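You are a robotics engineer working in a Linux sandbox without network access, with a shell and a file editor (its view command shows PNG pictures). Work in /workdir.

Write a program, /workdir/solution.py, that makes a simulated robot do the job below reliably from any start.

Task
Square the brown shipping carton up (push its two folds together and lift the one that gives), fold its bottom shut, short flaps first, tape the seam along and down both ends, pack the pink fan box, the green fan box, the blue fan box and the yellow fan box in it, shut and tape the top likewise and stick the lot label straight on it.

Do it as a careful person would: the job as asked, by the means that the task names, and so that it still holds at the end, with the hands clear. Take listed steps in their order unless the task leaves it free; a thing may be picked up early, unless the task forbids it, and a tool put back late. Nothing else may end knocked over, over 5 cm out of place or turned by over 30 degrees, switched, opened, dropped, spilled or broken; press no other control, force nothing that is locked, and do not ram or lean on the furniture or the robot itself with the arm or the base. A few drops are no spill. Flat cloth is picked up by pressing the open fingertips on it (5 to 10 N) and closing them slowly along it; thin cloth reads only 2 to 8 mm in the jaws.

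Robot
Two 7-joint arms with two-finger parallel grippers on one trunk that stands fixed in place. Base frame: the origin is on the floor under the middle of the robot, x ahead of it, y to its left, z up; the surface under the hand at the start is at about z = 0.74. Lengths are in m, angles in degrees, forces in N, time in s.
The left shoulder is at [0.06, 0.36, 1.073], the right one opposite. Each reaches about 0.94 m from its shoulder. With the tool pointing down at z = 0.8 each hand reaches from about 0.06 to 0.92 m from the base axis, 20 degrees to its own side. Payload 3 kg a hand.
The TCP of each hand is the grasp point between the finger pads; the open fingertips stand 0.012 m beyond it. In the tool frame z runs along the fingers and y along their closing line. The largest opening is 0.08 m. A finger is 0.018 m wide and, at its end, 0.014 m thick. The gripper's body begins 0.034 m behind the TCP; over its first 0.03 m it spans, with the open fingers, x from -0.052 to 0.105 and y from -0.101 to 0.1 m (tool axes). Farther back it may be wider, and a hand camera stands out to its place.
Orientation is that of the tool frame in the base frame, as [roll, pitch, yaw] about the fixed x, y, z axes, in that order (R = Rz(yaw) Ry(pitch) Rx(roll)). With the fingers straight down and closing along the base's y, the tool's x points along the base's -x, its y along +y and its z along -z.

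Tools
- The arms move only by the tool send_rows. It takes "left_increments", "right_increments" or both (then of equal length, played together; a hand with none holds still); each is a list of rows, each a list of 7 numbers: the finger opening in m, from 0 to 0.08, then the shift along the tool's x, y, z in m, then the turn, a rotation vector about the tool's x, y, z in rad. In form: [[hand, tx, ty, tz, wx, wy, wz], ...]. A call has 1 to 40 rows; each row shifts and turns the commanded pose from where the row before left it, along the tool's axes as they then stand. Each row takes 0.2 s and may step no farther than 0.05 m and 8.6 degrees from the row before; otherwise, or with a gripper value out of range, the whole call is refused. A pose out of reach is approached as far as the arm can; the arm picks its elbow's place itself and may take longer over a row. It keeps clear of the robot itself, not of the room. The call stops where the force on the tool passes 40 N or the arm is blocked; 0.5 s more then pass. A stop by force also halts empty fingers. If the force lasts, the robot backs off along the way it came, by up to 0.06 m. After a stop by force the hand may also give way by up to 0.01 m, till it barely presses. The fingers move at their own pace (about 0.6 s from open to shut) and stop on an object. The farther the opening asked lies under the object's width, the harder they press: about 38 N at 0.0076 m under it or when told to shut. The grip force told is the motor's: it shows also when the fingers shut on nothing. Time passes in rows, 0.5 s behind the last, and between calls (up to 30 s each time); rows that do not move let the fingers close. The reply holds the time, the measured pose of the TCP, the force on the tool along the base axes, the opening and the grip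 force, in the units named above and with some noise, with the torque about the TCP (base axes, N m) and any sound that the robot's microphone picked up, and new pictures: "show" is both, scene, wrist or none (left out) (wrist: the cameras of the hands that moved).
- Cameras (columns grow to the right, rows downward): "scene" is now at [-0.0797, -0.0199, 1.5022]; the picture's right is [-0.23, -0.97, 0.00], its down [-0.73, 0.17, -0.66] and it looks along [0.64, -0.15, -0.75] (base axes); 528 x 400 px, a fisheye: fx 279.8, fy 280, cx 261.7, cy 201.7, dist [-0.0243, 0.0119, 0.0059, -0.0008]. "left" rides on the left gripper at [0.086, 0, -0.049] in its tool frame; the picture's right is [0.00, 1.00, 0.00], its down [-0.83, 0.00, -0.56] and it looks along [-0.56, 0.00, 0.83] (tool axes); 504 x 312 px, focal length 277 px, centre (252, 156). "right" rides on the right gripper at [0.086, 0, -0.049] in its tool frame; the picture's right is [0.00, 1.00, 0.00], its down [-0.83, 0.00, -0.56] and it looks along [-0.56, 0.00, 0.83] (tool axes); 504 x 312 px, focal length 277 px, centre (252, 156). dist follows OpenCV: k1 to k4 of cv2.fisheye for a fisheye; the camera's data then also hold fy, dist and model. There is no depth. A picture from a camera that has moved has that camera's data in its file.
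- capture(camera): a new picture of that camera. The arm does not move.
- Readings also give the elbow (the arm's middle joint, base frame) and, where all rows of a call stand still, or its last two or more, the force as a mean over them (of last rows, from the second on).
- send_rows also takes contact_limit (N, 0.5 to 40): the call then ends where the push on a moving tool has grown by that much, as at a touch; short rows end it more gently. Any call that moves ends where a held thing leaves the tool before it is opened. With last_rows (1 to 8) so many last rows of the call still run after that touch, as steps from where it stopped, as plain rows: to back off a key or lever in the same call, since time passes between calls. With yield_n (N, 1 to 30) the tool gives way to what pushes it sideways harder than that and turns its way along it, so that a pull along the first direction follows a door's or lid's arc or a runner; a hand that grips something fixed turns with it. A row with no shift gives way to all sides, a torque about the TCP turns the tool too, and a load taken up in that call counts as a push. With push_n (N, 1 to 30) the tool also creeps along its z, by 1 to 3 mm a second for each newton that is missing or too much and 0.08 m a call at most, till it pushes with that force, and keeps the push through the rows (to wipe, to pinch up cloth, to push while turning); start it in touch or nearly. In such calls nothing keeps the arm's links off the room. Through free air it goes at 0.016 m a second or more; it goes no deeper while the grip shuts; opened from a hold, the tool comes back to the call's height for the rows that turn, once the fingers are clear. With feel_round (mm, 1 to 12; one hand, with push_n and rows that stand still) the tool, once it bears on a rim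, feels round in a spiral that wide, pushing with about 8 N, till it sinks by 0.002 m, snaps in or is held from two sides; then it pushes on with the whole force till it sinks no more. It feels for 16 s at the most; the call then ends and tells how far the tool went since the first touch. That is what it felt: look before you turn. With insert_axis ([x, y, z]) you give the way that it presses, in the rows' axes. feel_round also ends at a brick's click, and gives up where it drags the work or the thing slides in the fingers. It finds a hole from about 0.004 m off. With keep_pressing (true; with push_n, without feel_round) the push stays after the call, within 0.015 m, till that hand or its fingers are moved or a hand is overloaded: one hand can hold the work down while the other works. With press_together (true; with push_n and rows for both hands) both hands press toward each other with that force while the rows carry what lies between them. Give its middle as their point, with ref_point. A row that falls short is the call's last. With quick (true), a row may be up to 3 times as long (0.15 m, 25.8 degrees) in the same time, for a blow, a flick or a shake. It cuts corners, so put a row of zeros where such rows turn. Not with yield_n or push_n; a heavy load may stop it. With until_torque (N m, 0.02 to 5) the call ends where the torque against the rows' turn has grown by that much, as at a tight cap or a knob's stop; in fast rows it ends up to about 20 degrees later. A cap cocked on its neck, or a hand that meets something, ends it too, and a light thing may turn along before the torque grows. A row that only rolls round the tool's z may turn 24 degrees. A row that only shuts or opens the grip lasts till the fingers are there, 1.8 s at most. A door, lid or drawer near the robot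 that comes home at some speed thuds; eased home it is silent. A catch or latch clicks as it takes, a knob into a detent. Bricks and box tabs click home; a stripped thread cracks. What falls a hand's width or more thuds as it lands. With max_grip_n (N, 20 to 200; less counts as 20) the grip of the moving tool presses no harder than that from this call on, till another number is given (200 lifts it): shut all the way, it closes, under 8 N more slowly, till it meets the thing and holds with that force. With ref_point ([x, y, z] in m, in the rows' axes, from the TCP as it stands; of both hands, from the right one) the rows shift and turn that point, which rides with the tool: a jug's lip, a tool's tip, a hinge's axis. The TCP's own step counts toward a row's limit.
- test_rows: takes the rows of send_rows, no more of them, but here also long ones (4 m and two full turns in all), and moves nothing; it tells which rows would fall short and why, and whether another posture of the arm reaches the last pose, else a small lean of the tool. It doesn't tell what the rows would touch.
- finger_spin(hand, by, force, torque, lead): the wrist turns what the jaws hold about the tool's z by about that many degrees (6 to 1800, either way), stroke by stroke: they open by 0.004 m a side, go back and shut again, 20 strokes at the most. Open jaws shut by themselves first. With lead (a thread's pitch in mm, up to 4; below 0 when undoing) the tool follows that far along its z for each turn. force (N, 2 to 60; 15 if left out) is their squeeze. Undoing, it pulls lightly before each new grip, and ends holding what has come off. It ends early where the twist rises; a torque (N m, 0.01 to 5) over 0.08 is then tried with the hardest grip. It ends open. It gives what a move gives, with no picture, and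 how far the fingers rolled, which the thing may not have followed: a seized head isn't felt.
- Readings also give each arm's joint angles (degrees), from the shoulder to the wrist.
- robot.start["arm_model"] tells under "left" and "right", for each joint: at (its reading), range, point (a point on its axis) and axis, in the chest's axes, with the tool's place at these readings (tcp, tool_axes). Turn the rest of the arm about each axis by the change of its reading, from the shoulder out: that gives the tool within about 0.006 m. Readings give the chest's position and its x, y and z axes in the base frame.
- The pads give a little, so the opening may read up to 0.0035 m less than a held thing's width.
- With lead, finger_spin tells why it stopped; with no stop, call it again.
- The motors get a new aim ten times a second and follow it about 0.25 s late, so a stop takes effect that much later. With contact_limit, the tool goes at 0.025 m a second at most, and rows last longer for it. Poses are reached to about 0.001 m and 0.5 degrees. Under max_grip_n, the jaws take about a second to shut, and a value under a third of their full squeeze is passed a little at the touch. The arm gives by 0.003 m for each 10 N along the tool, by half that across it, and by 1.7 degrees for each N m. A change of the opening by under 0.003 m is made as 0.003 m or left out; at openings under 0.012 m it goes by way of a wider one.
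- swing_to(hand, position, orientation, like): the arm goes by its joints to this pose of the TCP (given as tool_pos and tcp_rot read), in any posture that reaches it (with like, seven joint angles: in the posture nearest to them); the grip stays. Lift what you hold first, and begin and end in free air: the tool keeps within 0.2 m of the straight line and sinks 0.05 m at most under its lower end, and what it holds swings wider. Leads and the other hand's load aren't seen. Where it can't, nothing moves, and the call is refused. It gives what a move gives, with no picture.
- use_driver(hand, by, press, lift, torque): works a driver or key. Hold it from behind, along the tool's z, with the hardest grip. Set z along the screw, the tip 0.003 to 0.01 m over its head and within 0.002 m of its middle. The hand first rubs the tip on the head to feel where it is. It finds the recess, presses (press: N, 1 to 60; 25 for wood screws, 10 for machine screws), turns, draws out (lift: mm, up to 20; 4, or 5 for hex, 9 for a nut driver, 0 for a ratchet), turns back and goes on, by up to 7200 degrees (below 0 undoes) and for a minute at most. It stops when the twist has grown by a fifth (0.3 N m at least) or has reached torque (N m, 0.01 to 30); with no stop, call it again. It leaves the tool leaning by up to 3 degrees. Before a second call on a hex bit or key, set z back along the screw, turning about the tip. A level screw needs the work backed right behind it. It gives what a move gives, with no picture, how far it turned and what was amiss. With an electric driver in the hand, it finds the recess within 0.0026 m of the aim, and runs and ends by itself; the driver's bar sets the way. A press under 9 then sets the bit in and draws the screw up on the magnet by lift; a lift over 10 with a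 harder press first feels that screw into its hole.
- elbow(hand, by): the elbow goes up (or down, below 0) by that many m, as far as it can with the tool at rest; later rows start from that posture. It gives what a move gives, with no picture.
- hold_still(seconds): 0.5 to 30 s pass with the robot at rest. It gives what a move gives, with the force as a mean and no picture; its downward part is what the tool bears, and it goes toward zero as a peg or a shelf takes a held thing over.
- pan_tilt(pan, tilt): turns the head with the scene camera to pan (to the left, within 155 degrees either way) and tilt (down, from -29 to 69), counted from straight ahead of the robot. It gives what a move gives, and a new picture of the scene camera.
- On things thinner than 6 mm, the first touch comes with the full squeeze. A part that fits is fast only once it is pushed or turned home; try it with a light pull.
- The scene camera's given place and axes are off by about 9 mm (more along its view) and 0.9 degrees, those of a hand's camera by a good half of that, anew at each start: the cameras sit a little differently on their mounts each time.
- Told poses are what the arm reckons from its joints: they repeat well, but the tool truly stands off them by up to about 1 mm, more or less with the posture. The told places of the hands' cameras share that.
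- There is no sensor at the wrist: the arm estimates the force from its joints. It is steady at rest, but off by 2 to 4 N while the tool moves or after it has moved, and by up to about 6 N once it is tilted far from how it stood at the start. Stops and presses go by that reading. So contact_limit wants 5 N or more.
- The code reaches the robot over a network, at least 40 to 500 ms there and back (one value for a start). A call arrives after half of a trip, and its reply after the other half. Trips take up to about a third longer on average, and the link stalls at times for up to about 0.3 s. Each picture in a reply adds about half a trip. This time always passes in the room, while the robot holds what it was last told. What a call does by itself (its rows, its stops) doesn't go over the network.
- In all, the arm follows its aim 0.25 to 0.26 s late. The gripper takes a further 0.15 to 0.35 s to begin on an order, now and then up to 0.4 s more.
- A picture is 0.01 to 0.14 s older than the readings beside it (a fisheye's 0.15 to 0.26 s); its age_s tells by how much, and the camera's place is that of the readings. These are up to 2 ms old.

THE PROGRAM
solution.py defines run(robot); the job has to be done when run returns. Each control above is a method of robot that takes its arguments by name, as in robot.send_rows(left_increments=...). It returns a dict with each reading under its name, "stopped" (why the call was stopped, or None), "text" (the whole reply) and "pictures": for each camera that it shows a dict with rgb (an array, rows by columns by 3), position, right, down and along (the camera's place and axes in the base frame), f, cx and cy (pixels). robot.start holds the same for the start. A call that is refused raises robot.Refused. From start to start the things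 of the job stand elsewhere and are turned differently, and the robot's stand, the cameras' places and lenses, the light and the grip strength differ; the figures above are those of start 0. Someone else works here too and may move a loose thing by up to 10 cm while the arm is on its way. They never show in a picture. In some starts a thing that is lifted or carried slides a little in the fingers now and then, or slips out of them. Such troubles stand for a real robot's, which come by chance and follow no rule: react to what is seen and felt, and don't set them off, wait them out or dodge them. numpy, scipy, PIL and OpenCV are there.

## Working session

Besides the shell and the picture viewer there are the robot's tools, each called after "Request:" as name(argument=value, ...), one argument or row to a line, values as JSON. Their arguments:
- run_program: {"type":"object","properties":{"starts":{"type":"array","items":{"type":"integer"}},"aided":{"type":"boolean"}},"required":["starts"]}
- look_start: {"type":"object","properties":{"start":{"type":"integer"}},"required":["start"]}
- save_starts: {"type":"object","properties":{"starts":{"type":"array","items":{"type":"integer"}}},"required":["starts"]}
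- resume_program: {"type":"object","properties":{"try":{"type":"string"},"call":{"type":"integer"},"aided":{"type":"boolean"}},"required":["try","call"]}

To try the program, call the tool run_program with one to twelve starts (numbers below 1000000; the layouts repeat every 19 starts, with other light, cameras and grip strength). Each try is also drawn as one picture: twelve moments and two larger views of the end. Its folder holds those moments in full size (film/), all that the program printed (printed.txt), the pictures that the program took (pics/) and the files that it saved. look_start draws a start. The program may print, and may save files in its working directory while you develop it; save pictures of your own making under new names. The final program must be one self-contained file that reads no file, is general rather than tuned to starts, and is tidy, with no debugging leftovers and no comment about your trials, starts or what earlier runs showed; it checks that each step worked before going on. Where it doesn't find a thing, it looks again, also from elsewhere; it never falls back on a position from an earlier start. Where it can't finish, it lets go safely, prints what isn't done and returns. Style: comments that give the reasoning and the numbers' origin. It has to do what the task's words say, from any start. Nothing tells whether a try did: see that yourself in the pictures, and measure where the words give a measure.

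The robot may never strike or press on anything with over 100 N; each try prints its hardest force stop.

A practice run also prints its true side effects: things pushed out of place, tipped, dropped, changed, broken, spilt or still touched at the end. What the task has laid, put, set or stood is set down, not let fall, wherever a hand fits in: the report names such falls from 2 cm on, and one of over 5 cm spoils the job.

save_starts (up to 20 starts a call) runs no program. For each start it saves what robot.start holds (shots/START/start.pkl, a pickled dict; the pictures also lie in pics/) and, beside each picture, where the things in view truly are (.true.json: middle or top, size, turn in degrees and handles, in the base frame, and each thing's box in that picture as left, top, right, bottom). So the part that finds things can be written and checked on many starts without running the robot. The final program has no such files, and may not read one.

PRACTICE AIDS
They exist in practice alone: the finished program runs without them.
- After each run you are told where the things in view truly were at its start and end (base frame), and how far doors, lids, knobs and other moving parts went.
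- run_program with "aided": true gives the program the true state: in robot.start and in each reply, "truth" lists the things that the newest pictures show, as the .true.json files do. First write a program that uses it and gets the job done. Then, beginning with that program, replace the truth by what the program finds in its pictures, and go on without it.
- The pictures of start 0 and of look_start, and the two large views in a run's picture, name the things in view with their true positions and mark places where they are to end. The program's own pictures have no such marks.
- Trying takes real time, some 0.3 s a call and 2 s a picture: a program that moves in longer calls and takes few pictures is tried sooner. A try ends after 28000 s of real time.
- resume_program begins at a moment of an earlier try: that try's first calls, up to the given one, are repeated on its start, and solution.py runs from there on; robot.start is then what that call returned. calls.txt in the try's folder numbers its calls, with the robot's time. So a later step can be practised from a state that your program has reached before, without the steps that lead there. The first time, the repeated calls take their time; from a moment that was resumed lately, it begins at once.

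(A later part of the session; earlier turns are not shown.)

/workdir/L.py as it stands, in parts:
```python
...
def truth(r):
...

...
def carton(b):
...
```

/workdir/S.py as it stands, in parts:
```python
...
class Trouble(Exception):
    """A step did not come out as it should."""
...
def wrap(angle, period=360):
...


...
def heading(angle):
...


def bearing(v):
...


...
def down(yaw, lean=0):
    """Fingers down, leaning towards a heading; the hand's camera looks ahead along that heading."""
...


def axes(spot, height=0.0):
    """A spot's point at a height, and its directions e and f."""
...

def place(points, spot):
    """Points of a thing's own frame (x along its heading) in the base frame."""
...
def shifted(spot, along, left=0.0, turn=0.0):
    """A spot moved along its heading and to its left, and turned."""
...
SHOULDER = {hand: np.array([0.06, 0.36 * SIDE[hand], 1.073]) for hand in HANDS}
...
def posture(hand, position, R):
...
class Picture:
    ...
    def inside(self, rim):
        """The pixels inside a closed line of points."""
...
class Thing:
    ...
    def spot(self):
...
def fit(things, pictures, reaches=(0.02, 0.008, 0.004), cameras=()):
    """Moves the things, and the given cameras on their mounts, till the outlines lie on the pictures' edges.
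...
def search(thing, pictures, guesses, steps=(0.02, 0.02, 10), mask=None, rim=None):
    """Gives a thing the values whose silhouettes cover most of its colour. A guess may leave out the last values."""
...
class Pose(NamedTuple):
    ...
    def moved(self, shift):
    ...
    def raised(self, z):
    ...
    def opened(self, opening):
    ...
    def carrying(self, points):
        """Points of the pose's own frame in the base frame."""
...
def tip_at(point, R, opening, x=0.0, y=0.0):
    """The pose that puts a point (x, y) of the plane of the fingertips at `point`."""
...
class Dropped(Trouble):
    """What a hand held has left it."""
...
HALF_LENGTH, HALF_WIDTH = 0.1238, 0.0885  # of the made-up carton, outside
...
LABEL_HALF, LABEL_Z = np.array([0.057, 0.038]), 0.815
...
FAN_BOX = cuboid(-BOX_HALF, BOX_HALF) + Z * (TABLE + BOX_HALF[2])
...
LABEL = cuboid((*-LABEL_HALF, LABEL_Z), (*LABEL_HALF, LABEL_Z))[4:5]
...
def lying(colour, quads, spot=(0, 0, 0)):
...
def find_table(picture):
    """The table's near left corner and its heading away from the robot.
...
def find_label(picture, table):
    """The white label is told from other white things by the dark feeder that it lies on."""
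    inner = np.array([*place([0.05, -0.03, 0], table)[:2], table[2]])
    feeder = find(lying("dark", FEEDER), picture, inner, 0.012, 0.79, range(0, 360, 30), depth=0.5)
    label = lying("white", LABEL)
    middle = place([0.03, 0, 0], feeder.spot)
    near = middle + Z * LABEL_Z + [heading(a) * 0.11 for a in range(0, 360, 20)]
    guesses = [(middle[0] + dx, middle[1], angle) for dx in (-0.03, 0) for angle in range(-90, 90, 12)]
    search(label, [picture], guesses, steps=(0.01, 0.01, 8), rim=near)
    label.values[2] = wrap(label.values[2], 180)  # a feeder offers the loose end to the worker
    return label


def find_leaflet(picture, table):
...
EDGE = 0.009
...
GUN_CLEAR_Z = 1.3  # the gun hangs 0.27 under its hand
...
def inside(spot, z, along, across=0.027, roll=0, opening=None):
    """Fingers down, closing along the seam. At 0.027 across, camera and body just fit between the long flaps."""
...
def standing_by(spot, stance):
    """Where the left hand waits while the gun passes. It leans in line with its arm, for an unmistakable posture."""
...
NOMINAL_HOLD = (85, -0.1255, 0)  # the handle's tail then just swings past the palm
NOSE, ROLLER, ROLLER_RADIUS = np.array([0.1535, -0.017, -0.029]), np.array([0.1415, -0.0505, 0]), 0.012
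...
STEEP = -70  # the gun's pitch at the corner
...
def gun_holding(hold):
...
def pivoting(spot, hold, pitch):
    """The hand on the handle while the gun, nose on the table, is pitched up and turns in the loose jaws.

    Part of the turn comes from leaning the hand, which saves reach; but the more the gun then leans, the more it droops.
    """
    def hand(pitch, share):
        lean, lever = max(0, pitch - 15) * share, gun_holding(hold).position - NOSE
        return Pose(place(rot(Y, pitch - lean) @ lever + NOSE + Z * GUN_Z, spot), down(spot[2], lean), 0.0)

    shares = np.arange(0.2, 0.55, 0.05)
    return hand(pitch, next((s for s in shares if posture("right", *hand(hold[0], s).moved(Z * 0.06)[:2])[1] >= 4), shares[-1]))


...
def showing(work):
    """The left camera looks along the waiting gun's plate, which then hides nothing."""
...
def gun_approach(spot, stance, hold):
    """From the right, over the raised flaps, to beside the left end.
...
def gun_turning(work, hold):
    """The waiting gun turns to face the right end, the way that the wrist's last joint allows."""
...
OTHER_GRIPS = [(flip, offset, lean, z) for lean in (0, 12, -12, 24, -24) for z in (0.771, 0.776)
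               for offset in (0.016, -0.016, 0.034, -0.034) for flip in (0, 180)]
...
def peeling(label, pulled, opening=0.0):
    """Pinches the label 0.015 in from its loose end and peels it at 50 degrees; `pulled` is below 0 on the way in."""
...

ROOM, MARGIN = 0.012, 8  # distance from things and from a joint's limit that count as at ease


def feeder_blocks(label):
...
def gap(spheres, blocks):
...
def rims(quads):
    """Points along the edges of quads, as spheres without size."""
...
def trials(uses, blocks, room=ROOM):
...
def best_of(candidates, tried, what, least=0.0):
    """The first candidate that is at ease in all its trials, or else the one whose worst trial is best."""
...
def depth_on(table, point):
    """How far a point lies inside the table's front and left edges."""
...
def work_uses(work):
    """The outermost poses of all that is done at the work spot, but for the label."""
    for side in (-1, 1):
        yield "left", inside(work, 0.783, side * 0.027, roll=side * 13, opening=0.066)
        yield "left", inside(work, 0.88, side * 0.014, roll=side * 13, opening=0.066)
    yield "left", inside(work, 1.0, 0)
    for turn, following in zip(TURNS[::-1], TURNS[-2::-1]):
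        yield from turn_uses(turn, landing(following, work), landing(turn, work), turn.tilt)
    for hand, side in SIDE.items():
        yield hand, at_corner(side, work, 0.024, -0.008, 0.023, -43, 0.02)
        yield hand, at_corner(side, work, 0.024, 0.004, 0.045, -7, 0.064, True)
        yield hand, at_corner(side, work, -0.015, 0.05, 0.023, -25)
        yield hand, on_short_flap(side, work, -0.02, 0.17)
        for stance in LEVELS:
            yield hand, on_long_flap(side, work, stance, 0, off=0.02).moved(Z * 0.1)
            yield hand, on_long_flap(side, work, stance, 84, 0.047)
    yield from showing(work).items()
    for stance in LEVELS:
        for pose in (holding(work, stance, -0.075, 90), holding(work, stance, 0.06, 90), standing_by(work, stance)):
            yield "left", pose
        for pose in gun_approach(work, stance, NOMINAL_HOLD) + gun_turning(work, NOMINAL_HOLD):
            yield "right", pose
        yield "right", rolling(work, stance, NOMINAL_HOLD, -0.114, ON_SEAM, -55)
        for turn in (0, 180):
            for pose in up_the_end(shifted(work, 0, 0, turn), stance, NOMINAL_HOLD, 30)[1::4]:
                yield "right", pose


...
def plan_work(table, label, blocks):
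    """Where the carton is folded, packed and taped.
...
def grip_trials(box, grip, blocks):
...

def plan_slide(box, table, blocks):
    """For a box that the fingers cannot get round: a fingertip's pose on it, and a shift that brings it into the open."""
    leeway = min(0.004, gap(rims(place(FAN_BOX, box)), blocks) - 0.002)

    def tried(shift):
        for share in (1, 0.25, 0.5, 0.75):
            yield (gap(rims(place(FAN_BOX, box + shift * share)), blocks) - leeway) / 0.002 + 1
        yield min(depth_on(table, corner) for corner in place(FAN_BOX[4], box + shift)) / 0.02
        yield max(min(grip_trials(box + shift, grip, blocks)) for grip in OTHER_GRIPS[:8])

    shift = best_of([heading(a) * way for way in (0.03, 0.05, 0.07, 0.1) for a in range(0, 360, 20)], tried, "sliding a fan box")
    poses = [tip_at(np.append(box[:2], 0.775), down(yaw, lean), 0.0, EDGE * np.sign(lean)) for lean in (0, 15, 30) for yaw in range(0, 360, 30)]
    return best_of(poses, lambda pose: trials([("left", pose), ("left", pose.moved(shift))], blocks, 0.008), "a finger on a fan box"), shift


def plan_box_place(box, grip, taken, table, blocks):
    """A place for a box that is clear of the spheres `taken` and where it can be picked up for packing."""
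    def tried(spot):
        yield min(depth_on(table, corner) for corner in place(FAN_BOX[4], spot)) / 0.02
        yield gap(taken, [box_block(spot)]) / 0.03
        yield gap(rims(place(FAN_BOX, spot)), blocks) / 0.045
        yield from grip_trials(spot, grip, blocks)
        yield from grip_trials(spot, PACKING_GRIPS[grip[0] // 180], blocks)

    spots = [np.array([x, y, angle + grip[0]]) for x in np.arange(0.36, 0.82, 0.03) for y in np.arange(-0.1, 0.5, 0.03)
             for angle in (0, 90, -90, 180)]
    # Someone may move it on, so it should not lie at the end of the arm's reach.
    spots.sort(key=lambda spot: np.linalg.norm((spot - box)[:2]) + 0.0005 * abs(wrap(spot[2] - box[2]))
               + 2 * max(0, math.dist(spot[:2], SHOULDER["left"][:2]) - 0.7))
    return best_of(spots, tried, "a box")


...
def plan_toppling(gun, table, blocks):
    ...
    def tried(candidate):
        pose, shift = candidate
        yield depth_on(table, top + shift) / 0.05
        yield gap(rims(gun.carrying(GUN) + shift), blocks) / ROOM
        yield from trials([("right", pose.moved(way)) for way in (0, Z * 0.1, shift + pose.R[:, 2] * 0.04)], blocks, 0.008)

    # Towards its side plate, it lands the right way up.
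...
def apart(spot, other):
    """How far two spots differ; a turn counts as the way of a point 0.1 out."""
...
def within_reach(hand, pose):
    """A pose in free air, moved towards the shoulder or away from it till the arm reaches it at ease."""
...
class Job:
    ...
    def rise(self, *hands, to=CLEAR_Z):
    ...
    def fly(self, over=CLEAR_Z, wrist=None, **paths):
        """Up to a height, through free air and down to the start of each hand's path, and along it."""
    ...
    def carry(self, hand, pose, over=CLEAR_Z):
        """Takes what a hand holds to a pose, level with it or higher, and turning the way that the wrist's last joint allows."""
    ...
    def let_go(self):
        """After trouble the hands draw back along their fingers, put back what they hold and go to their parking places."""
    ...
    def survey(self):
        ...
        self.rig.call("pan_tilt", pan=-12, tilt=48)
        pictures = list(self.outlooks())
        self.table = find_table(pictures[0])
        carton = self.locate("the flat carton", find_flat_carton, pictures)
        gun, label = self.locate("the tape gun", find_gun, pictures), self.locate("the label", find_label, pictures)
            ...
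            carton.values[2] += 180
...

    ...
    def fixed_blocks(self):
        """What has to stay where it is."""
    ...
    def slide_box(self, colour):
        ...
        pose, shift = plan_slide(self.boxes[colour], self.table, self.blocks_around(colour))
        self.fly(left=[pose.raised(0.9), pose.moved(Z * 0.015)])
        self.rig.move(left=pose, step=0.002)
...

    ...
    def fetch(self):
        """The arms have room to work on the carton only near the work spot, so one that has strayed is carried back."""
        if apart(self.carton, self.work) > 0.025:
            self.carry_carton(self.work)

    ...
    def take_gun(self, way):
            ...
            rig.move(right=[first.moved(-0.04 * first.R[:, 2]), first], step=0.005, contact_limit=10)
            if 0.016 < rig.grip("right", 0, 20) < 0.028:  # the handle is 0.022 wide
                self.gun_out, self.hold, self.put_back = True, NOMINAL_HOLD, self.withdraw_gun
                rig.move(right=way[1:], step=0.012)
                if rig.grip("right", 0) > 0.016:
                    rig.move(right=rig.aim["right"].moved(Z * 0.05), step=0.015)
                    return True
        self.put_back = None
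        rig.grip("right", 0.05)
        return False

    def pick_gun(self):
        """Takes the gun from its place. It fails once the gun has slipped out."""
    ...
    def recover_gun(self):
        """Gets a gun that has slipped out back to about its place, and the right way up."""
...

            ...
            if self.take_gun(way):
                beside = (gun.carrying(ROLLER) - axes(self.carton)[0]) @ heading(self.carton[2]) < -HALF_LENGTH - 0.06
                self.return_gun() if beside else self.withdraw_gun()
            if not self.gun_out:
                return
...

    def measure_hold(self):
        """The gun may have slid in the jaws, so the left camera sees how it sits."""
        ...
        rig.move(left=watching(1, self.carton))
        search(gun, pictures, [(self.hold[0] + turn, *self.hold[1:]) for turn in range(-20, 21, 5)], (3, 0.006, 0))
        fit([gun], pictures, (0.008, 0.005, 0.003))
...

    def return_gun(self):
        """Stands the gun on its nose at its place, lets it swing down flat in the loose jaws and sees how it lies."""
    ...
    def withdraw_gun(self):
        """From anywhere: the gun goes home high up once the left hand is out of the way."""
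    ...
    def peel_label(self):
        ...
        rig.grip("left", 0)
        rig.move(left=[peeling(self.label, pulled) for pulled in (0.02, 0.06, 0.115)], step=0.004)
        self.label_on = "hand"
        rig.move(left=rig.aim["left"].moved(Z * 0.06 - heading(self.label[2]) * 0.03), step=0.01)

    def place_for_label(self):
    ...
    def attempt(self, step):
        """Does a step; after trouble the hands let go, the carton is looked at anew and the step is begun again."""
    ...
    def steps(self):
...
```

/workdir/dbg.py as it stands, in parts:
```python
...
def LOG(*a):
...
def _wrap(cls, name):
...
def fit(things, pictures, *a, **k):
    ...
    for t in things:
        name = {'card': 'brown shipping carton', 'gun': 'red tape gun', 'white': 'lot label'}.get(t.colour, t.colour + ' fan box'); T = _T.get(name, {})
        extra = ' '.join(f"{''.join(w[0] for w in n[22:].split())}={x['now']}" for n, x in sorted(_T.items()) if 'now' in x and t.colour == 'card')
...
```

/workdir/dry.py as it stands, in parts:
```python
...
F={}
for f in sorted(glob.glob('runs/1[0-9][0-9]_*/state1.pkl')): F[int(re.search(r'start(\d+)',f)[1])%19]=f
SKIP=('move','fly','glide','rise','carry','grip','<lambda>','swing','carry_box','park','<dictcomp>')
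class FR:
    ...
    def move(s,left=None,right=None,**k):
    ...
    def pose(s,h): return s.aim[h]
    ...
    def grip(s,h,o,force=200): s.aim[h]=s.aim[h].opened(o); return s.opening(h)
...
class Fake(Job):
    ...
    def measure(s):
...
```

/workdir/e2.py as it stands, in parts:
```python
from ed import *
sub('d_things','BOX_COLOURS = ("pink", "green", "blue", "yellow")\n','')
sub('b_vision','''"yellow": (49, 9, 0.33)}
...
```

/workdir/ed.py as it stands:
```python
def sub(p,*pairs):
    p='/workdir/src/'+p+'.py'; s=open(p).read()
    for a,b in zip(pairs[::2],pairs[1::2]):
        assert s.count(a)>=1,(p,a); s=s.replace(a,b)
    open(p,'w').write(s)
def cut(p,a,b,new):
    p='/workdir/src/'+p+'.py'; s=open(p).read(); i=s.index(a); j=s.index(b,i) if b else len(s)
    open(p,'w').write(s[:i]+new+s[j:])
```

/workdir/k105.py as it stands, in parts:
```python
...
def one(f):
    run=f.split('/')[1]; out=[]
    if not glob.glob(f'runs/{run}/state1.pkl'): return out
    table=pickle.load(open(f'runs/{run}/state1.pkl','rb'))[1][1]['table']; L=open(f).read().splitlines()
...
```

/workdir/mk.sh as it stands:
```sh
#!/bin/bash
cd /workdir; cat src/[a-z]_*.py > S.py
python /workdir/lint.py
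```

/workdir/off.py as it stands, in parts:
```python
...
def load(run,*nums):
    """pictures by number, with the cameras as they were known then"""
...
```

```bash
cd /workdir && grep "FIT white" runs/131_start50/log.txt | cut -c1-150; cat > k107.py <<'EOF'
from off import *
import re
for f in sorted(glob.glob('runs/1[0-3][0-9]_*/state1.pkl'),key=lambda f:int(re.search(r'start(\d+)',f)[1])%19):
    d=pickle.load(open(f,'rb'))[1][1]; k=int(re.search(r'start(\d+)',f)[1])%19
    L=[l for l in open(f.replace('state1.pkl','log.txt')) if l.startswith('FIT white') and "_l'" in l]
    m=re.search(r' m(\S+) n(\d+)',L[0]) if L else None
    print(k,f[5:-11],d['label'].round(3),m and m[1])
EOF
python k107.py | awk '{k=$1; if(k!=p) printf "\n%s: ",k; p=k; gsub(/[\[\]]/," "); printf "%s/%s ", $5,$6}' | cut -c1-260
```

```text
FIT white ['p000_s'] [ 0.7095 -0.0647 62.9346] m0.51 n25 | true [0.706, -0.044, 0.815] -118.0 0 
FIT white ['p000_s', 'p001_l', 'p002_l'] [ 0.7137 -0.0705 61.6754] m0.35 n103 | true [0.706, -0.044, 0.815] -118.0 0 
FIT white ['p000_s'] [ 0.8337 -0.3373  0.9091] m0.72 n130 | true [0.706, -0.044, 0.815] -118.0 0 
14.36/0.98 14.724/0.99 14.969/0.99 14.667/0.98 
1: 13.734/0.98 13.725/0.99 13.728/0.99 13.854/0.99 
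2: 24.642/0.98 24.606/0.98 24.911/0.99 24.799/0.99 24.84/0.99 24.903/0.91 
3: 6.045/0.97 5.94/0.96 5.954/0.96 
4: -0.089/0.99 -0.093/0.99 -0.163/0.99 -0.134/0.99 -0.058/0.99 -0.101/0.99 -0.125/0.99 
5: 10.684/1.00 10.705/0.99 10.978/1.00 10.874/1.00 10.828/0.99 
6: 65.438/0.44 -24.632/0.99 -24.567/0.99 
7: 25.941/0.98 25.909/0.97 25.852/0.97 25.896/0.99 25.903/0.99 25.849/0.97 25.905/0.98 25.922/0.99 
8: 16.627/0.97 16.441/0.94 16.457/0.99 16.435/0.97 
9: -0.184/0.99 -0.373/0.99 
10: -17.568/0.95 -17.727/0.92 -17.623/0.99 -17.529/0.98 
11: 14.282/0.99 14.344/0.99 14.347/0.99 14.317/0.99 
12: -27.891/0.99 61.675/0.35 -27.954/0.99 -28.231/0.99 -28.209/0.99 -27.924/0.99 
13: 10.483/0.99 10.734/0.99 10.719/0.99 
14: -0.206/0.98 -0.25/0.99 
15: -3.623/1.00 -3.926/0.92 -3.918/0.84 -3.649/1.00 -3.347/0.97 
16: 11.508/0.98 11.582/0.99 11.343/0.99 11.417/0.98 11.436/0.99 11.494/0.98 11.505/0.98 
17: -26.157/0.98 -25.877/0.99 -25.956/0.99 -26.013/0.99 -25.871/0.99 -25.634/0.95 
18: 17.77/0.99 18.138/0.99 17.582/0.99 
```

```bash
cd /workdir && cat > e6.py <<'EOF'
from ed import *
cut('d_things','''    label = lying("white", LABEL)
    middle = place([0.03''','''    label.values[2] = wrap(label.values[2], 180)''','''    middle = place([0.03, 0, 0], feeder.spot)
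    near = middle + Z * LABEL_Z + [heading(a) * 0.11 for a in range(0, 360, 20)]
    labels = [lying("white", LABEL) for _ in range(4)]
    for label, angle in zip(labels, (0, 45, 90, -45)):  # a crosswise shape covers nearly as much white, so the edges decide
        search(label, [picture], [(middle[0] + dx, middle[1], angle) for dx in (-0.03, 0)], steps=(0.01, 0.01, 8), rim=near)
        fit([label], [picture])
    label = max(labels, key=lambda label: label.match)
''')
EOF
python e6.py; ./mk.sh; cat > k108.py <<'EOF'
from off import *
import re
from multiprocessing import Pool
def one(f):
    run=f.split('/')[1]; d=pickle.load(open(f,'rb'))[1][1]; p=load(run,0)[0]; T=p.truth.get('lot label')
    l=find_label(p,find_table(p)); fit([l],[p])
    return run,round(l.match,2),round(wrap(l.spot[2]-T['yaw']-90,180),1),l.spot.round(3),d['label'].round(3)
with Pool(2) as P: R=P.map(one,[f for f in sorted(glob.glob('runs/1[0-3][0-9]_*/state1.pkl')) if glob.glob(f.replace('state1.pkl','p000_scene.pkl'))])
print(len(R)); print(*sorted(R,key=lambda r:r[1])[:5],sep='\n'); print(*sorted(R,key=lambda r:-abs(r[2]))[:5],sep='\n')
EOF
time python k108.py
```

```text
86
('131_start122', 0.96, np.float64(0.8), array([ 0.781, -0.094, 16.824]), array([ 0.785, -0.104, 16.441]))
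('109_start42', 0.98, np.float64(-0.1), array([ 0.692,  0.124, -0.05 ]), array([ 0.695,  0.128, -0.101]))
('119_start59', 0.98, np.float64(0.3), array([ 0.762,  0.009, 25.276]), array([ 0.775,  0.003, 24.606]))
('119_start67', 0.98, np.float64(0.7), array([  0.786,  -0.065, -17.287]), array([  0.772,  -0.069, -17.623]))
('119_start74', 0.98, np.float64(0.3), array([  0.745,   0.009, -25.704]), array([  0.76 ,  -0.011, -26.013]))
('106_start25', 1.0, np.float64(2.6), array([  0.824,   0.092, -22.371]), array([  0.798,   0.08 , -24.567]))
('119_start63', 1.0, np.float64(2.3), array([  0.823,   0.085, -22.728]), array([ 0.811,  0.054, 65.438]))
('125_start63', 1.0, np.float64(2.1), array([  0.823,   0.085, -22.897]), array([  0.799,   0.079, -24.632]))
('106_start28', 1.0, np.float64(-1.7), array([ 0.742,  0.051, -1.673]), array([ 0.744,  0.081, -0.184]))
('131_start131', 1.0, np.float64(1.7), array([  0.77 ,  -0.003, -24.302]), array([  0.761,  -0.01 , -25.634]))
real	0m9.603s
user	0m18.226s
sys	0m0.187s
```

```bash
cd /workdir && cat ex.py dev.py; for c in card gun pink green blue yellow; do echo -n "$c: "; for f in runs/1[0-3][0-9]_*/log.txt; do grep -m1 "^FIT $c \['p000_s', 'p001" $f | grep -o " m[01]\.[0-9]*"; done | sort | head -4 | tr '\n' ' '; echo; done
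```

```text
#!/usr/bin/env python
"""ex.py file [run_dir step]: solution.py = S + dbg + an experiment (defines exp(job))"""
import sys,subprocess
subprocess.run(['./dev.py','99',*sys.argv[2:]],cwd='/workdir')
s=open('/workdir/solution.py').read()
s=s.replace("    for i, (name, step) in enumerate(steps):\n        if i < first","    LOG('STEP 0'); return exp(job)\n    for i, (name, step) in enumerate(steps):\n        if i < first")
open('/workdir/solution.py','w').write(s+'\n'+open(sys.argv[1]).read())
#!/usr/bin/env python
"""dev.py [until] [run_dir step]: builds solution.py with the development wrapper"""
import sys,subprocess,pickle,base64,re
subprocess.run('./mk.sh',cwd='/workdir')
a=sys.argv[1:]; until=int(a[0]) if a else 99; res=None
if len(a)>1:
    clock,st=pickle.load(open(f'/workdir/runs/{a[1]}/state{a[2]}.pkl','rb')); res=base64.b64encode(pickle.dumps(st)).decode()
    L=[l.split() for l in open(f'/workdir/runs/{a[1]}/calls.txt') if l[0].isdigit()]
    print('call',min(L,key=lambda l:abs(float(l[1])-clock)),clock)
open('/workdir/solution.py','w').write(open('/workdir/S.py').read()+open('/workdir/dbg.py').read()+f'\nRESUME={res!r}\nUNTIL={until}\nSNAP={tuple(__import__("os").environ.get("SNAP","").split())!r}\n')
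card:  m0.75  m0.77  m0.77  m0.78 
gun:  m0.80  m0.80  m0.80  m0.81 
pink:  m0.56  m0.62  m0.76  m0.77 
green:  m0.72  m0.74  m0.75  m0.75 
blue:  m0.83  m0.83  m0.84  m0.85 
yellow:  m0.73  m0.78  m0.79  m0.79 
```

```bash
cd /workdir && cat > e7.py <<'EOF'
from ed import *
sub('g_job','''        self.table = find_table(pictures[0])
        leaflet =''','''        if not all(map(found, (carton, gun, label))):
            raise Trouble("the pictures of the table do not agree")
        self.table = find_table(pictures[0])
        leaflet =''')
sub('g_job','''                beside = (gun.carrying(ROLLER) - axes(self.carton)[0]) @ heading(self.carton[2]) < -HALF_LENGTH - 0.06
                self.return_gun() if beside else self.withdraw_gun()
''','''                if (gun.carrying(ROLLER) - axes(self.carton)[0]) @ heading(self.carton[2]) > -HALF_LENGTH - 0.06:
                    self.rise("right", to=GUN_CLEAR_Z)
                self.measure_hold()  # a gun that lay upside down does not swing all the way round
                self.return_gun()
''','''for turn in range(-20, 21, 5)], (3, 0.006, 0))''','''for turn in range(-20, 41, 5)], (3, 0.006, 0))''')
cut('g_job','''        rig.grip("right", 0, 20)
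        rig.move(right=[pivoting(self.gun_home''','''        rig.grip("right", 0.05)
        self.put_back = None
        self.rise("right", to=0.92)''','''        rig.grip("right", 0, 20)
        sooner = max(0, rig.aim["right"].position[2] - upright.position[2] - 0.002)
        way = [pivoting(self.gun_home, hold, hold[0] * share).moved(Z * sooner * share) for share in np.linspace(1, 0, 16)[1:]]
        with contextlib.suppress(Trouble):  # a gun that jams is let go as it stands, and then found lying
            rig.move(right=way, step=0.012, loose=True)
''')
sub('e_poses','''    Part of the turn comes from leaning the hand, which saves reach; but the more the gun then leans, the more it droops.
''','''    Part of the turn comes from leaning the hand, which saves reach; but the more the gun then leans, the more it droops.
    It stands no steeper than 71 degrees, or it would jam instead of swinging down.
''','''    shares = np.arange(0.2, 0.55, 0.05)
''','''    shares = max(0.2, (hold[0] - 71) / (hold[0] - 15)) + np.arange(0, 0.35, 0.05)
''')
sub('f_plan','''        yield depth_on(table, top + shift) / 0.05
''','''        yield depth_on(table, top + shift) / 0.05
        # With the fingers down, the arm reaches the table up to 0.81 from its shoulder.
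        yield (0.81 - math.dist((gun.carrying(gun_holding(NOMINAL_HOLD).position) + shift)[:2], SHOULDER["right"][:2])) / 0.05
''')
EOF
python e7.py; ./mk.sh; cat > x81.py <<'EOF'
_left = [None]
@_wrap(Rig, 'call')
def _(orig, self, control, **k):
    rows = k.get('right_increments')
    if _left[0] is not None and rows:
        if len(rows) >= _left[0]:
            n = _left[0]; _left[0] = None
            k = dict(right_increments=rows[:n] + [[0.05, *r[1:]] for r in rows[n:n + 3]] + [[0.05, 0, 0, 0, 0, 0, 0]] * 2)
            orig(self, control, **k); self.aim['right'] = self.pose('right').opened(0.05)
            raise Dropped('dropped on purpose')
        _left[0] -= len(rows)
    return orig(self, control, **k)
def exp(job):
    rig = job.rig
    for i, (name, step) in enumerate(job.steps()[:5]):
        LOG('STEP', i, name)
        try: job.attempt(step)
        except Trouble as t: LOG('TROUBLE', t); print('TROUBLE in', name); return
    pickle.dump((0, (5, {k: tuple(v) if isinstance(v, Stance) else v for k, v in job.__dict__.items() if k not in ("rig", "pictures", "put_back")})), open('state5.pkl', 'wb'))
    r = np.random.default_rng(int(abs(job.label[0]) * 1e6))
    for n in range(NDROP):
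        kind = r.choice(['approach', 'approach', 'retreat', 'retreat', 'show']); LOG('DROP', n, kind, rig.readings['clock'], 'work', job.work)
        try:
            job.fetch(); job.pick_gun()
            if kind == 'show':
                _left[0] = int(r.integers(1, 8)); job.carry('right', showing(job.work)['right'], over=GUN_CLEAR_Z)
            else:
                job.measure_hold(); job.fly(left=standing_by(job.carton, job.stance))
                if kind == 'approach':
                    _left[0] = int(r.integers(1, 30)); rig.move(right=gun_approach(job.carton, job.stance, job.hold), step=0.03)
                else:
                    turning = gun_turning(job.work, job.hold); gun = partial(rolling, shifted(job.carton, 0, 0, 180), job.stance, job.hold)
                    rig.move(right=[*turning, gun(0.19, 0.06, -80), gun(0.085, 0.1, STEEP)], step=0.03)
                    _left[0] = int(r.integers(1, 30)); rig.move(right=[gun(0.19, 0.06, -80), *turning[::-1]], step=0.02)
            _left[0] = 1; rig.grip('right', 0)
        except Trouble as t:
            _left[0] = None
            if 'purpose' in str(t): job.put_back = None
            job.let_go()
        def rec():
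            job.measure()
            if job.gun_out: job.recover_gun(); job.measure()
        try: job.attempt(rec)
        except Trouble as t: LOG('TROUBLE', t); print('TROUBLE at drop', n, t); return
        LOG('BACK', job.gun_out, job.gun, job.gun_home, job.carton)
    print('all drops done')
NDROP = 7
EOF
./ex.py x81.py; time python dry.py 3 1 2>&1 | cut -c1-330 | tail -40
```

```text
0 0 [ 0.572 -0.18  80.   ] b>0.66,0.14 g>0.48,0.08 p>0.81,0.23 drag moved y [  0.941   0.069 -49.827] TROUBLE in pack the yellow fan box: there is no room for sliding a fan box
0 1 [ 0.582 -0.18  80.   ] peel_label:2444L=0 peel_label:2446L=-1
0 2 [ 0.57 -0.18 80.  ] g>0.48,0.08 p>0.63,0.20 b>0.81,0.23 moved y [  0.938   0.107 -49.827] TROUBLE in pack the yellow fan box: there is no room for a finger on a fan box
5 0 [ 0.603 -0.16  85.   ] lay_in:2396L=-1 lay_in:2399L=-1 lay_in:2402L=-1 lay_in:2405L=-1
8 2 [ 0.584 -0.18  80.   ] lay_in:2396L=-1 lay_in:2399L=-1 lay_in:2402L=-1 lay_in:2405L=-1
12 0 [ 0.506 -0.18  80.   ] peel_label:2444L=0
12 1 [ 0.506 -0.18  80.   ] g>0.78,0.26 drag moved p [  0.51    0.123 -55.081] TROUBLE in stick the label on: there is no room for labelling the carton
12 2 [ 0.517 -0.18  80.   ] g>0.78,0.23 drag moved b [ 0.641  0.256 -1.633] TROUBLE in stick the label on: there is no room for labelling the carton
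14 1 [ 0.555 -0.2   85.   ] lay_in:2396L=-1 lay_in:2399L=-1 lay_in:2402L=-1 lay_in:2405L=-1
17 1 [ 0.56 -0.2  85.  ] lay_in:2396L=2
18 0 [ 0.598 -0.16  85.   ] lay_in:2396L=-1 lay_in:2399L=1 lay_in:2402L=1 lay_in:2405L=0
bad 9 of 57
real	1m42.212s
user	3m17.044s
sys	0m0.328s
```

```bash
cd /workdir && cat > e8.py <<'EOF'
from ed import *
sub('f_plan','''    for side in (-1, 1):
        yield "left", inside(work, 0.783, side * 0.027, roll=side * 13, opening=0.066)
        yield "left", inside(work, 0.88, side * 0.014, roll=side * 13, opening=0.066)
''','''    strayed = work + 0.015 * heading(bearing(work - SHOULDER["left"]))  # packing takes the left arm's whole length
    for side, spot in ((-1, strayed), (-1, work), (1, work)):
        yield "left", inside(spot, 0.783, side * 0.027, roll=side * 13, opening=0.066)
        yield "left", inside(spot, 0.88, side * 0.014, roll=side * 13, opening=0.066)
''')
EOF
python e8.py; ./mk.sh; sed -i "s|^SKIP=|F[12]='runs/127_start50/state1.pkl'\nSKIP=|" dry.py; cat > k109.py <<'EOF'
from dry import *
from multiprocessing import Pool
def f(k):
    j=Fake(k,0,0); blocks=j.fixed_blocks(); w=plan_work(j.table,j.label,blocks)
    return k,j.table[0].round(3),w.round(3),round(min(trials(work_uses(w),blocks)),2),round(depth_on(j.table,w),3),round(depth_on(j.table,shifted(w,-0.2)),3),[round(posture('left',*peeling(j.label,p,0.04)[:2])[1]) for p in (-0.035,0,0.06,0.115)]
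with Pool(2) as P:
    for r in P.map(f,range(19)): print(*r)
EOF
python k109.py
```

```text
0 0.42 [ 0.57 -0.18 80.  ] 1 0.15 0.115 [24, 16, 13, 9]
1 0.318 [ 0.488 -0.16  80.   ] 1 0.17 0.135 [56, 53, 56, 50]
2 0.468 [ 0.578 -0.18  90.   ] 1 0.11 0.11 [48, 43, 42, 41]
3 0.318 [ 0.468 -0.2   80.   ] 1 0.15 0.115 [46, 45, 54, 56]
4 0.37 [ 0.5  -0.18 85.  ] 1 0.13 0.113 [26, 27, 43, 47]
5 0.468 [ 0.598 -0.16  85.   ] 1 0.13 0.113 [54, 52, 44, 35]
6 0.47 [ 0.6  -0.16 85.  ] 1 0.13 0.113 [13, 17, 31, 29]
7 0.368 [ 0.538 -0.2   75.   ] 1 0.17 0.118 [31, 28, 27, 26]
8 0.416 [ 0.57 -0.18 80.  ] 1 0.15 0.114 [31, 25, 22, 19]
9 0.418 [ 0.548 -0.2   85.   ] 1 0.13 0.113 [35, 37, 50, 47]
10 0.416 [ 0.57 -0.18 80.  ] 1 0.15 0.114 [31, 39, 29, 32]
11 0.368 [ 0.518 -0.18  85.   ] 1 0.15 0.133 [60, 60, 52, 50]
12 0.368 [ 0.518 -0.2   85.   ] 1 0.15 0.133 [10, 14, 31, 30]
13 0.368 [ 0.498 -0.18  85.   ] 1 0.13 0.113 [51, 50, 59, 56]
14 0.418 [ 0.548 -0.2   85.   ] 1 0.13 0.113 [35, 37, 51, 47]
15 0.468 [ 0.598 -0.16  85.   ] 1 0.13 0.113 [42, 34, 26, 14]
16 0.32 [ 0.43 -0.2  90.  ] 1 0.11 0.11 [49, 53, 54, 54]
17 0.418 [ 0.548 -0.2   85.   ] 1 0.13 0.113 [13, 17, 30, 29]
18 0.468 [ 0.598 -0.16  85.   ] 1 0.13 0.113 [52, 48, 44, 38]
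```

```bash
cd /workdir && cat > e9.py <<'EOF'
from ed import *
sub('f_plan','strayed = work + 0.015 * heading','strayed = work + STRAY * heading','''ROOM, MARGIN = 0.012, 8  # distance from things and from a joint's limit that count as at ease
''','''ROOM, MARGIN = 0.012, 8  # distance from things and from a joint's limit that count as at ease
STRAY = 0.025  # a carton that is farther than this from the work spot is carried back
''')
sub('g_job','if apart(self.carton, self.work) > 0.025:','if apart(self.carton, self.work) > STRAY:')
sub('g_job','''        rig.move(left=[peeling(self.label, pulled) for pulled in (0.02, 0.06, 0.115)], step=0.004)
        self.label_on = "hand"
        rig.move(left=rig.aim["left"].moved(Z * 0.06 - heading(self.label[2]) * 0.03), step=0.01)
''','''        rig.move(left=[within_reach("left", peeling(self.label, pulled)) for pulled in (0.02, 0.06, 0.115)], step=0.004)
        self.label_on = "hand"
        rig.move(left=within_reach("left", rig.aim["left"].moved(Z * 0.06 - heading(self.label[2]) * 0.03)), step=0.01)
''')
cut('f_plan','def plan_slide','def plan_box_place','''def plan_slide(box, table, blocks):
    """For a box that the fingers cannot get round: a fingertip's pose on it, and a shift that brings it into the open."""
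    leeway = min(0.004, gap(rims(place(FAN_BOX, box)), blocks) - 0.002)

    def tried(shift):
        for share in (1, 0.25, 0.5, 0.75):
            yield (gap(rims(place(FAN_BOX, box + shift * share)), blocks) - leeway) / 0.002 + 1
        yield min(depth_on(table, corner) for corner in place(FAN_BOX[4], box + shift)) / 0.02
        yield max(min(grip_trials(box + shift, grip, blocks)) for grip in OTHER_GRIPS[:8])

    shifts = [heading(angle) * way for way in (0.03, 0.05, 0.07, 0.1, 0.14, 0.18) for angle in range(0, 360, 20)]
    shift = best_of(shifts, tried, "sliding a fan box")
    poses = [tip_at(axes(shifted(box, along), 0.775)[0], down(yaw, lean), 0.0, EDGE * np.sign(lean))
             for lean, along in ((0, 0), (15, 0), (30, 0), (40, 0.04), (40, -0.04)) for yaw in range(0, 360, 30)]
    return best_of(poses, lambda pose: trials([("left", pose), ("left", pose.moved(shift))], blocks, 0.008), "a finger on a fan box"), shift


''')
sub('g_job','''        self.fly(left=[pose.raised(0.9), pose.moved(Z * 0.015)])''','''        self.fly(left=[within_reach("left", pose.raised(0.9)), pose.moved(Z * 0.015)])''')
EOF
python e9.py; ./mk.sh; python k109.py | cut -c1-60;  time python dry.py 4 1 2>&1 | cut -c1-330 | tail -40
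```

```text
0 0.42 [ 0.57 -0.18 80.  ] 1 0.15 0.115 [24, 16, 13, 9]
1 0.318 [ 0.488 -0.16  80.   ] 1 0.17 0.135 [56, 53, 56, 50]
2 0.468 [ 0.578 -0.18  90.   ] 1 0.11 0.11 [48, 43, 42, 41]
3 0.318 [ 0.468 -0.2   80.   ] 1 0.15 0.115 [46, 45, 54, 56]
4 0.37 [ 0.5  -0.18 85.  ] 1 0.13 0.113 [26, 27, 43, 47]
5 0.468 [ 0.598 -0.16  85.   ] 1 0.13 0.113 [54, 52, 44, 35]
6 0.47 [ 0.6  -0.16 85.  ] 1 0.13 0.113 [13, 17, 31, 29]
7 0.368 [ 0.538 -0.2   75.   ] 1 0.17 0.118 [31, 28, 27, 26]
8 0.416 [ 0.57 -0.18 80.  ] 1 0.15 0.114 [31, 25, 22, 19]
9 0.418 [ 0.548 -0.2   85.   ] 1 0.13 0.113 [35, 37, 50, 47]
10 0.416 [ 0.57 -0.18 80.  ] 1 0.15 0.114 [31, 39, 29, 32]
11 0.368 [ 0.518 -0.18  85.   ] 1 0.15 0.133 [60, 60, 52, 50
12 0.368 [ 0.518 -0.2   85.   ] 1 0.15 0.133 [10, 14, 31, 30
13 0.368 [ 0.498 -0.18  85.   ] 1 0.13 0.113 [51, 50, 59, 56
14 0.418 [ 0.548 -0.2   85.   ] 1 0.13 0.113 [35, 37, 51, 47
15 0.468 [ 0.598 -0.16  85.   ] 1 0.13 0.113 [42, 34, 26, 14
16 0.32 [ 0.43 -0.2  90.  ] 1 0.11 0.11 [49, 53, 54, 54]
17 0.418 [ 0.548 -0.2   85.   ] 1 0.13 0.113 [13, 17, 30, 29
18 0.468 [ 0.598 -0.16  85.   ] 1 0.13 0.113 [52, 48, 44, 38
0 0 [ 0.572 -0.18  80.   ] b>0.66,0.14 g>0.48,0.08 p>0.81,0.23 drag moved y [  0.941   0.069 -49.827] TROUBLE in pack the yellow fan box: there is no room for a finger on a fan box
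0 1 [ 0.582 -0.18  80.   ] peel_label:2448L=0
5 0 [ 0.603 -0.16  85.   ] lay_in:2400L=-1 lay_in:2403L=-1 lay_in:2406L=-1 lay_in:2409L=-1
14 1 [ 0.555 -0.2   85.   ] lay_in:2400L=-1 lay_in:2403L=-1 lay_in:2406L=-1 lay_in:2409L=-1
14 3 [ 0.559 -0.2   85.   ] lay_in:2400L=2
17 1 [ 0.56 -0.2  85.  ] lay_in:2400L=2
18 0 [ 0.598 -0.16  85.   ] lay_in:2400L=-1 lay_in:2403L=1 lay_in:2406L=1 lay_in:2409L=0
bad 4 of 76
real	2m17.986s
user	4m30.053s
sys	0m0.359s
```

```bash
cd /workdir && ls && wc -l src/*.py && cat x81.py && cat dev.py && cat lt.sh
```

```text
L.py
S.py
aik.py
col.py
dbg.py
dev.py
dry.py
e1.py
e10.py
e100.py
e101.py
e102.py
e103.py
e104.py
e11.py
e12.py
e13.py
e130.py
e131.py
e14.py
e15.py
e16.py
e17.py
e18.py
e19.py
e2.py
e20.py
e21.py
e22.py
e23.py
e24.py
e25.py
e26.py
e2_turn.py
e3.py
e4.py
e5.py
e6.py
e7.py
e8.py
e9.py
ed.py
edge.py
ex.py
gl.sh
k1.py
k10.py
k100.py
k101.py
k102.py
k103.py
k104.py
k105.py
k106.py
k107.py
k108.py
k109.py
k11.py
k12.py
k13.py
k14.py
k15.py
k16.py
k17.py
k18.py
k19.py
k2.py
k20.py
k21.py
k22.py
k23.py
k24.py
k25.py
k26.py
k27.py
k28.py
k29.py
k3.py
k30.py
k31.py
k32.py
k33.py
k34.py
k35.py
k36.py
k37.py
k38.py
k39.py
k4.py
k40.py
k41.py
k42.py
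k43.py
k44.py
k45.py
k46.py
k47.py
k48.py
k49.py
k5.py
k50.py
k51.py
k6.py
k60.py
k61.py
k62.py
k63.py
k64.py
k65.py
k66.py
k67.py
k7.py
k70.py
k71.py
k72.py
k73.py
k74.py
k75.py
k76.py
k77.py
k78.py
k79.py
k8.py
k80.py
k81.py
k82.py
k83.py
k84.py
k85.py
k86.py
k87.py
k88.py
k89.py
k9.py
k90.py
k91.py
k92.py
k93.py
k94.py
k95.py
k96.py
kin.py
last.sh
lay.py
lay0.pkl
lg.sh
lib0.py
lib1.py
lib2.py
lib3.py
lib4.py
lib5.py
lint.py
lq.sh
lt.sh
lv.sh
mk.sh
mont.py
off.py
p1.py
p2.py
p3.py
p4.py
pics
runs
shots
solution.py
src
src_bak131
st.sh
start0
tile.py
v
viz.py
works.pkl
works_old.pkl
x1.py
x10.py
x11.py
x12.py
x13.py
x14.py
x2.py
x3.py
x4.py
x5.py
x6.py
x7.py
x70.py
x71.py
x72.py
x73.py
x74.py
x75.py
x76.py
x77.py
x78.py
x79.py
x8.py
x80.py
x81.py
x9.py
   200 src/a_base.py
   245 src/b_vision.py
   172 src/c_rig.py
   258 src/d_things.py
   309 src/e_poses.py
   388 src/f_plan.py
   957 src/g_job.py
  2529 total
_left = [None]
@_wrap(Rig, 'call')
def _(orig, self, control, **k):
    rows = k.get('right_increments')
    if _left[0] is not None and rows:
        if len(rows) >= _left[0]:
            n = _left[0]; _left[0] = None
            k = dict(right_increments=rows[:n] + [[0.05, *r[1:]] for r in rows[n:n + 3]] + [[0.05, 0, 0, 0, 0, 0, 0]] * 2)
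            orig(self, control, **k); self.aim['right'] = self.pose('right').opened(0.05)
            raise Dropped('dropped on purpose')
        _left[0] -= len(rows)
    return orig(self, control, **k)
def exp(job):
    rig = job.rig
    for i, (name, step) in enumerate(job.steps()[:5]):
        LOG('STEP', i, name)
        try: job.attempt(step)
        except Trouble as t: LOG('TROUBLE', t); print('TROUBLE in', name); return
    pickle.dump((0, (5, {k: tuple(v) if isinstance(v, Stance) else v for k, v in job.__dict__.items() if k not in ("rig", "pictures", "put_back")})), open('state5.pkl', 'wb'))
    r = np.random.default_rng(int(abs(job.label[0]) * 1e6))
    for n in range(NDROP):
        kind = r.choice(['approach', 'approach', 'retreat', 'retreat', 'show']); LOG('DROP', n, kind, rig.readings['clock'], 'work', job.work)
        try:
            job.fetch(); job.pick_gun()
            if kind == 'show':
                _left[0] = int(r.integers(1, 8)); job.carry('right', showing(job.work)['right'], over=GUN_CLEAR_Z)
            else:
                job.measure_hold(); job.fly(left=standing_by(job.carton, job.stance))
                if kind == 'approach':
                    _left[0] = int(r.integers(1, 30)); rig.move(right=gun_approach(job.carton, job.stance, job.hold), step=0.03)
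                else:
                    turning = gun_turning(job.work, job.hold); gun = partial(rolling, shifted(job.carton, 0, 0, 180), job.stance, job.hold)
                    rig.move(right=[*turning, gun(0.19, 0.06, -80), gun(0.085, 0.1, STEEP)], step=0.03)
                    _left[0] = int(r.integers(1, 30)); rig.move(right=[gun(0.19, 0.06, -80), *turning[::-1]], step=0.02)
            _left[0] = 1; rig.grip('right', 0)
        except Trouble as t:
            _left[0] = None
            if 'purpose' in str(t): job.put_back = None
            job.let_go()
        def rec():
            job.measure()
            if job.gun_out: job.recover_gun(); job.measure()
        try: job.attempt(rec)
        except Trouble as t: LOG('TROUBLE', t); print('TROUBLE at drop', n, t); return
        LOG('BACK', job.gun_out, job.gun, job.gun_home, job.carton)
    print('all drops done')
NDROP = 7
#!/usr/bin/env python
"""dev.py [until] [run_dir step]: builds solution.py with the development wrapper"""
import sys,subprocess,pickle,base64,re
subprocess.run('./mk.sh',cwd='/workdir')
a=sys.argv[1:]; until=int(a[0]) if a else 99; res=None
if len(a)>1:
    clock,st=pickle.load(open(f'/workdir/runs/{a[1]}/state{a[2]}.pkl','rb')); res=base64.b64encode(pickle.dumps(st)).decode()
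    L=[l.split() for l in open(f'/workdir/runs/{a[1]}/calls.txt') if l[0].isdigit()]
    print('call',min(L,key=lambda l:abs(float(l[1])-clock)),clock)
open('/workdir/solution.py','w').write(open('/workdir/S.py').read()+open('/workdir/dbg.py').read()+f'\nRESUME={res!r}\nUNTIL={until}\nSNAP={tuple(__import__("os").environ.get("SNAP","").split())!r}\n')
#!/bin/bash
for r in runs/$1_*; do echo "== $r $(grep -o 'work \[[^]]*\]' $r/log.txt | tail -1)"; grep -h "LETGO\|TROUBLE" $r/log.txt | sed 's/<run_path>\.//; s/.*run_path>\.//; s/(the readings.*)//; s/a move ended early (stopped in //; s/; the commanded pose.*)//; s/the force on the tool //' | cut -c1-190; done
```

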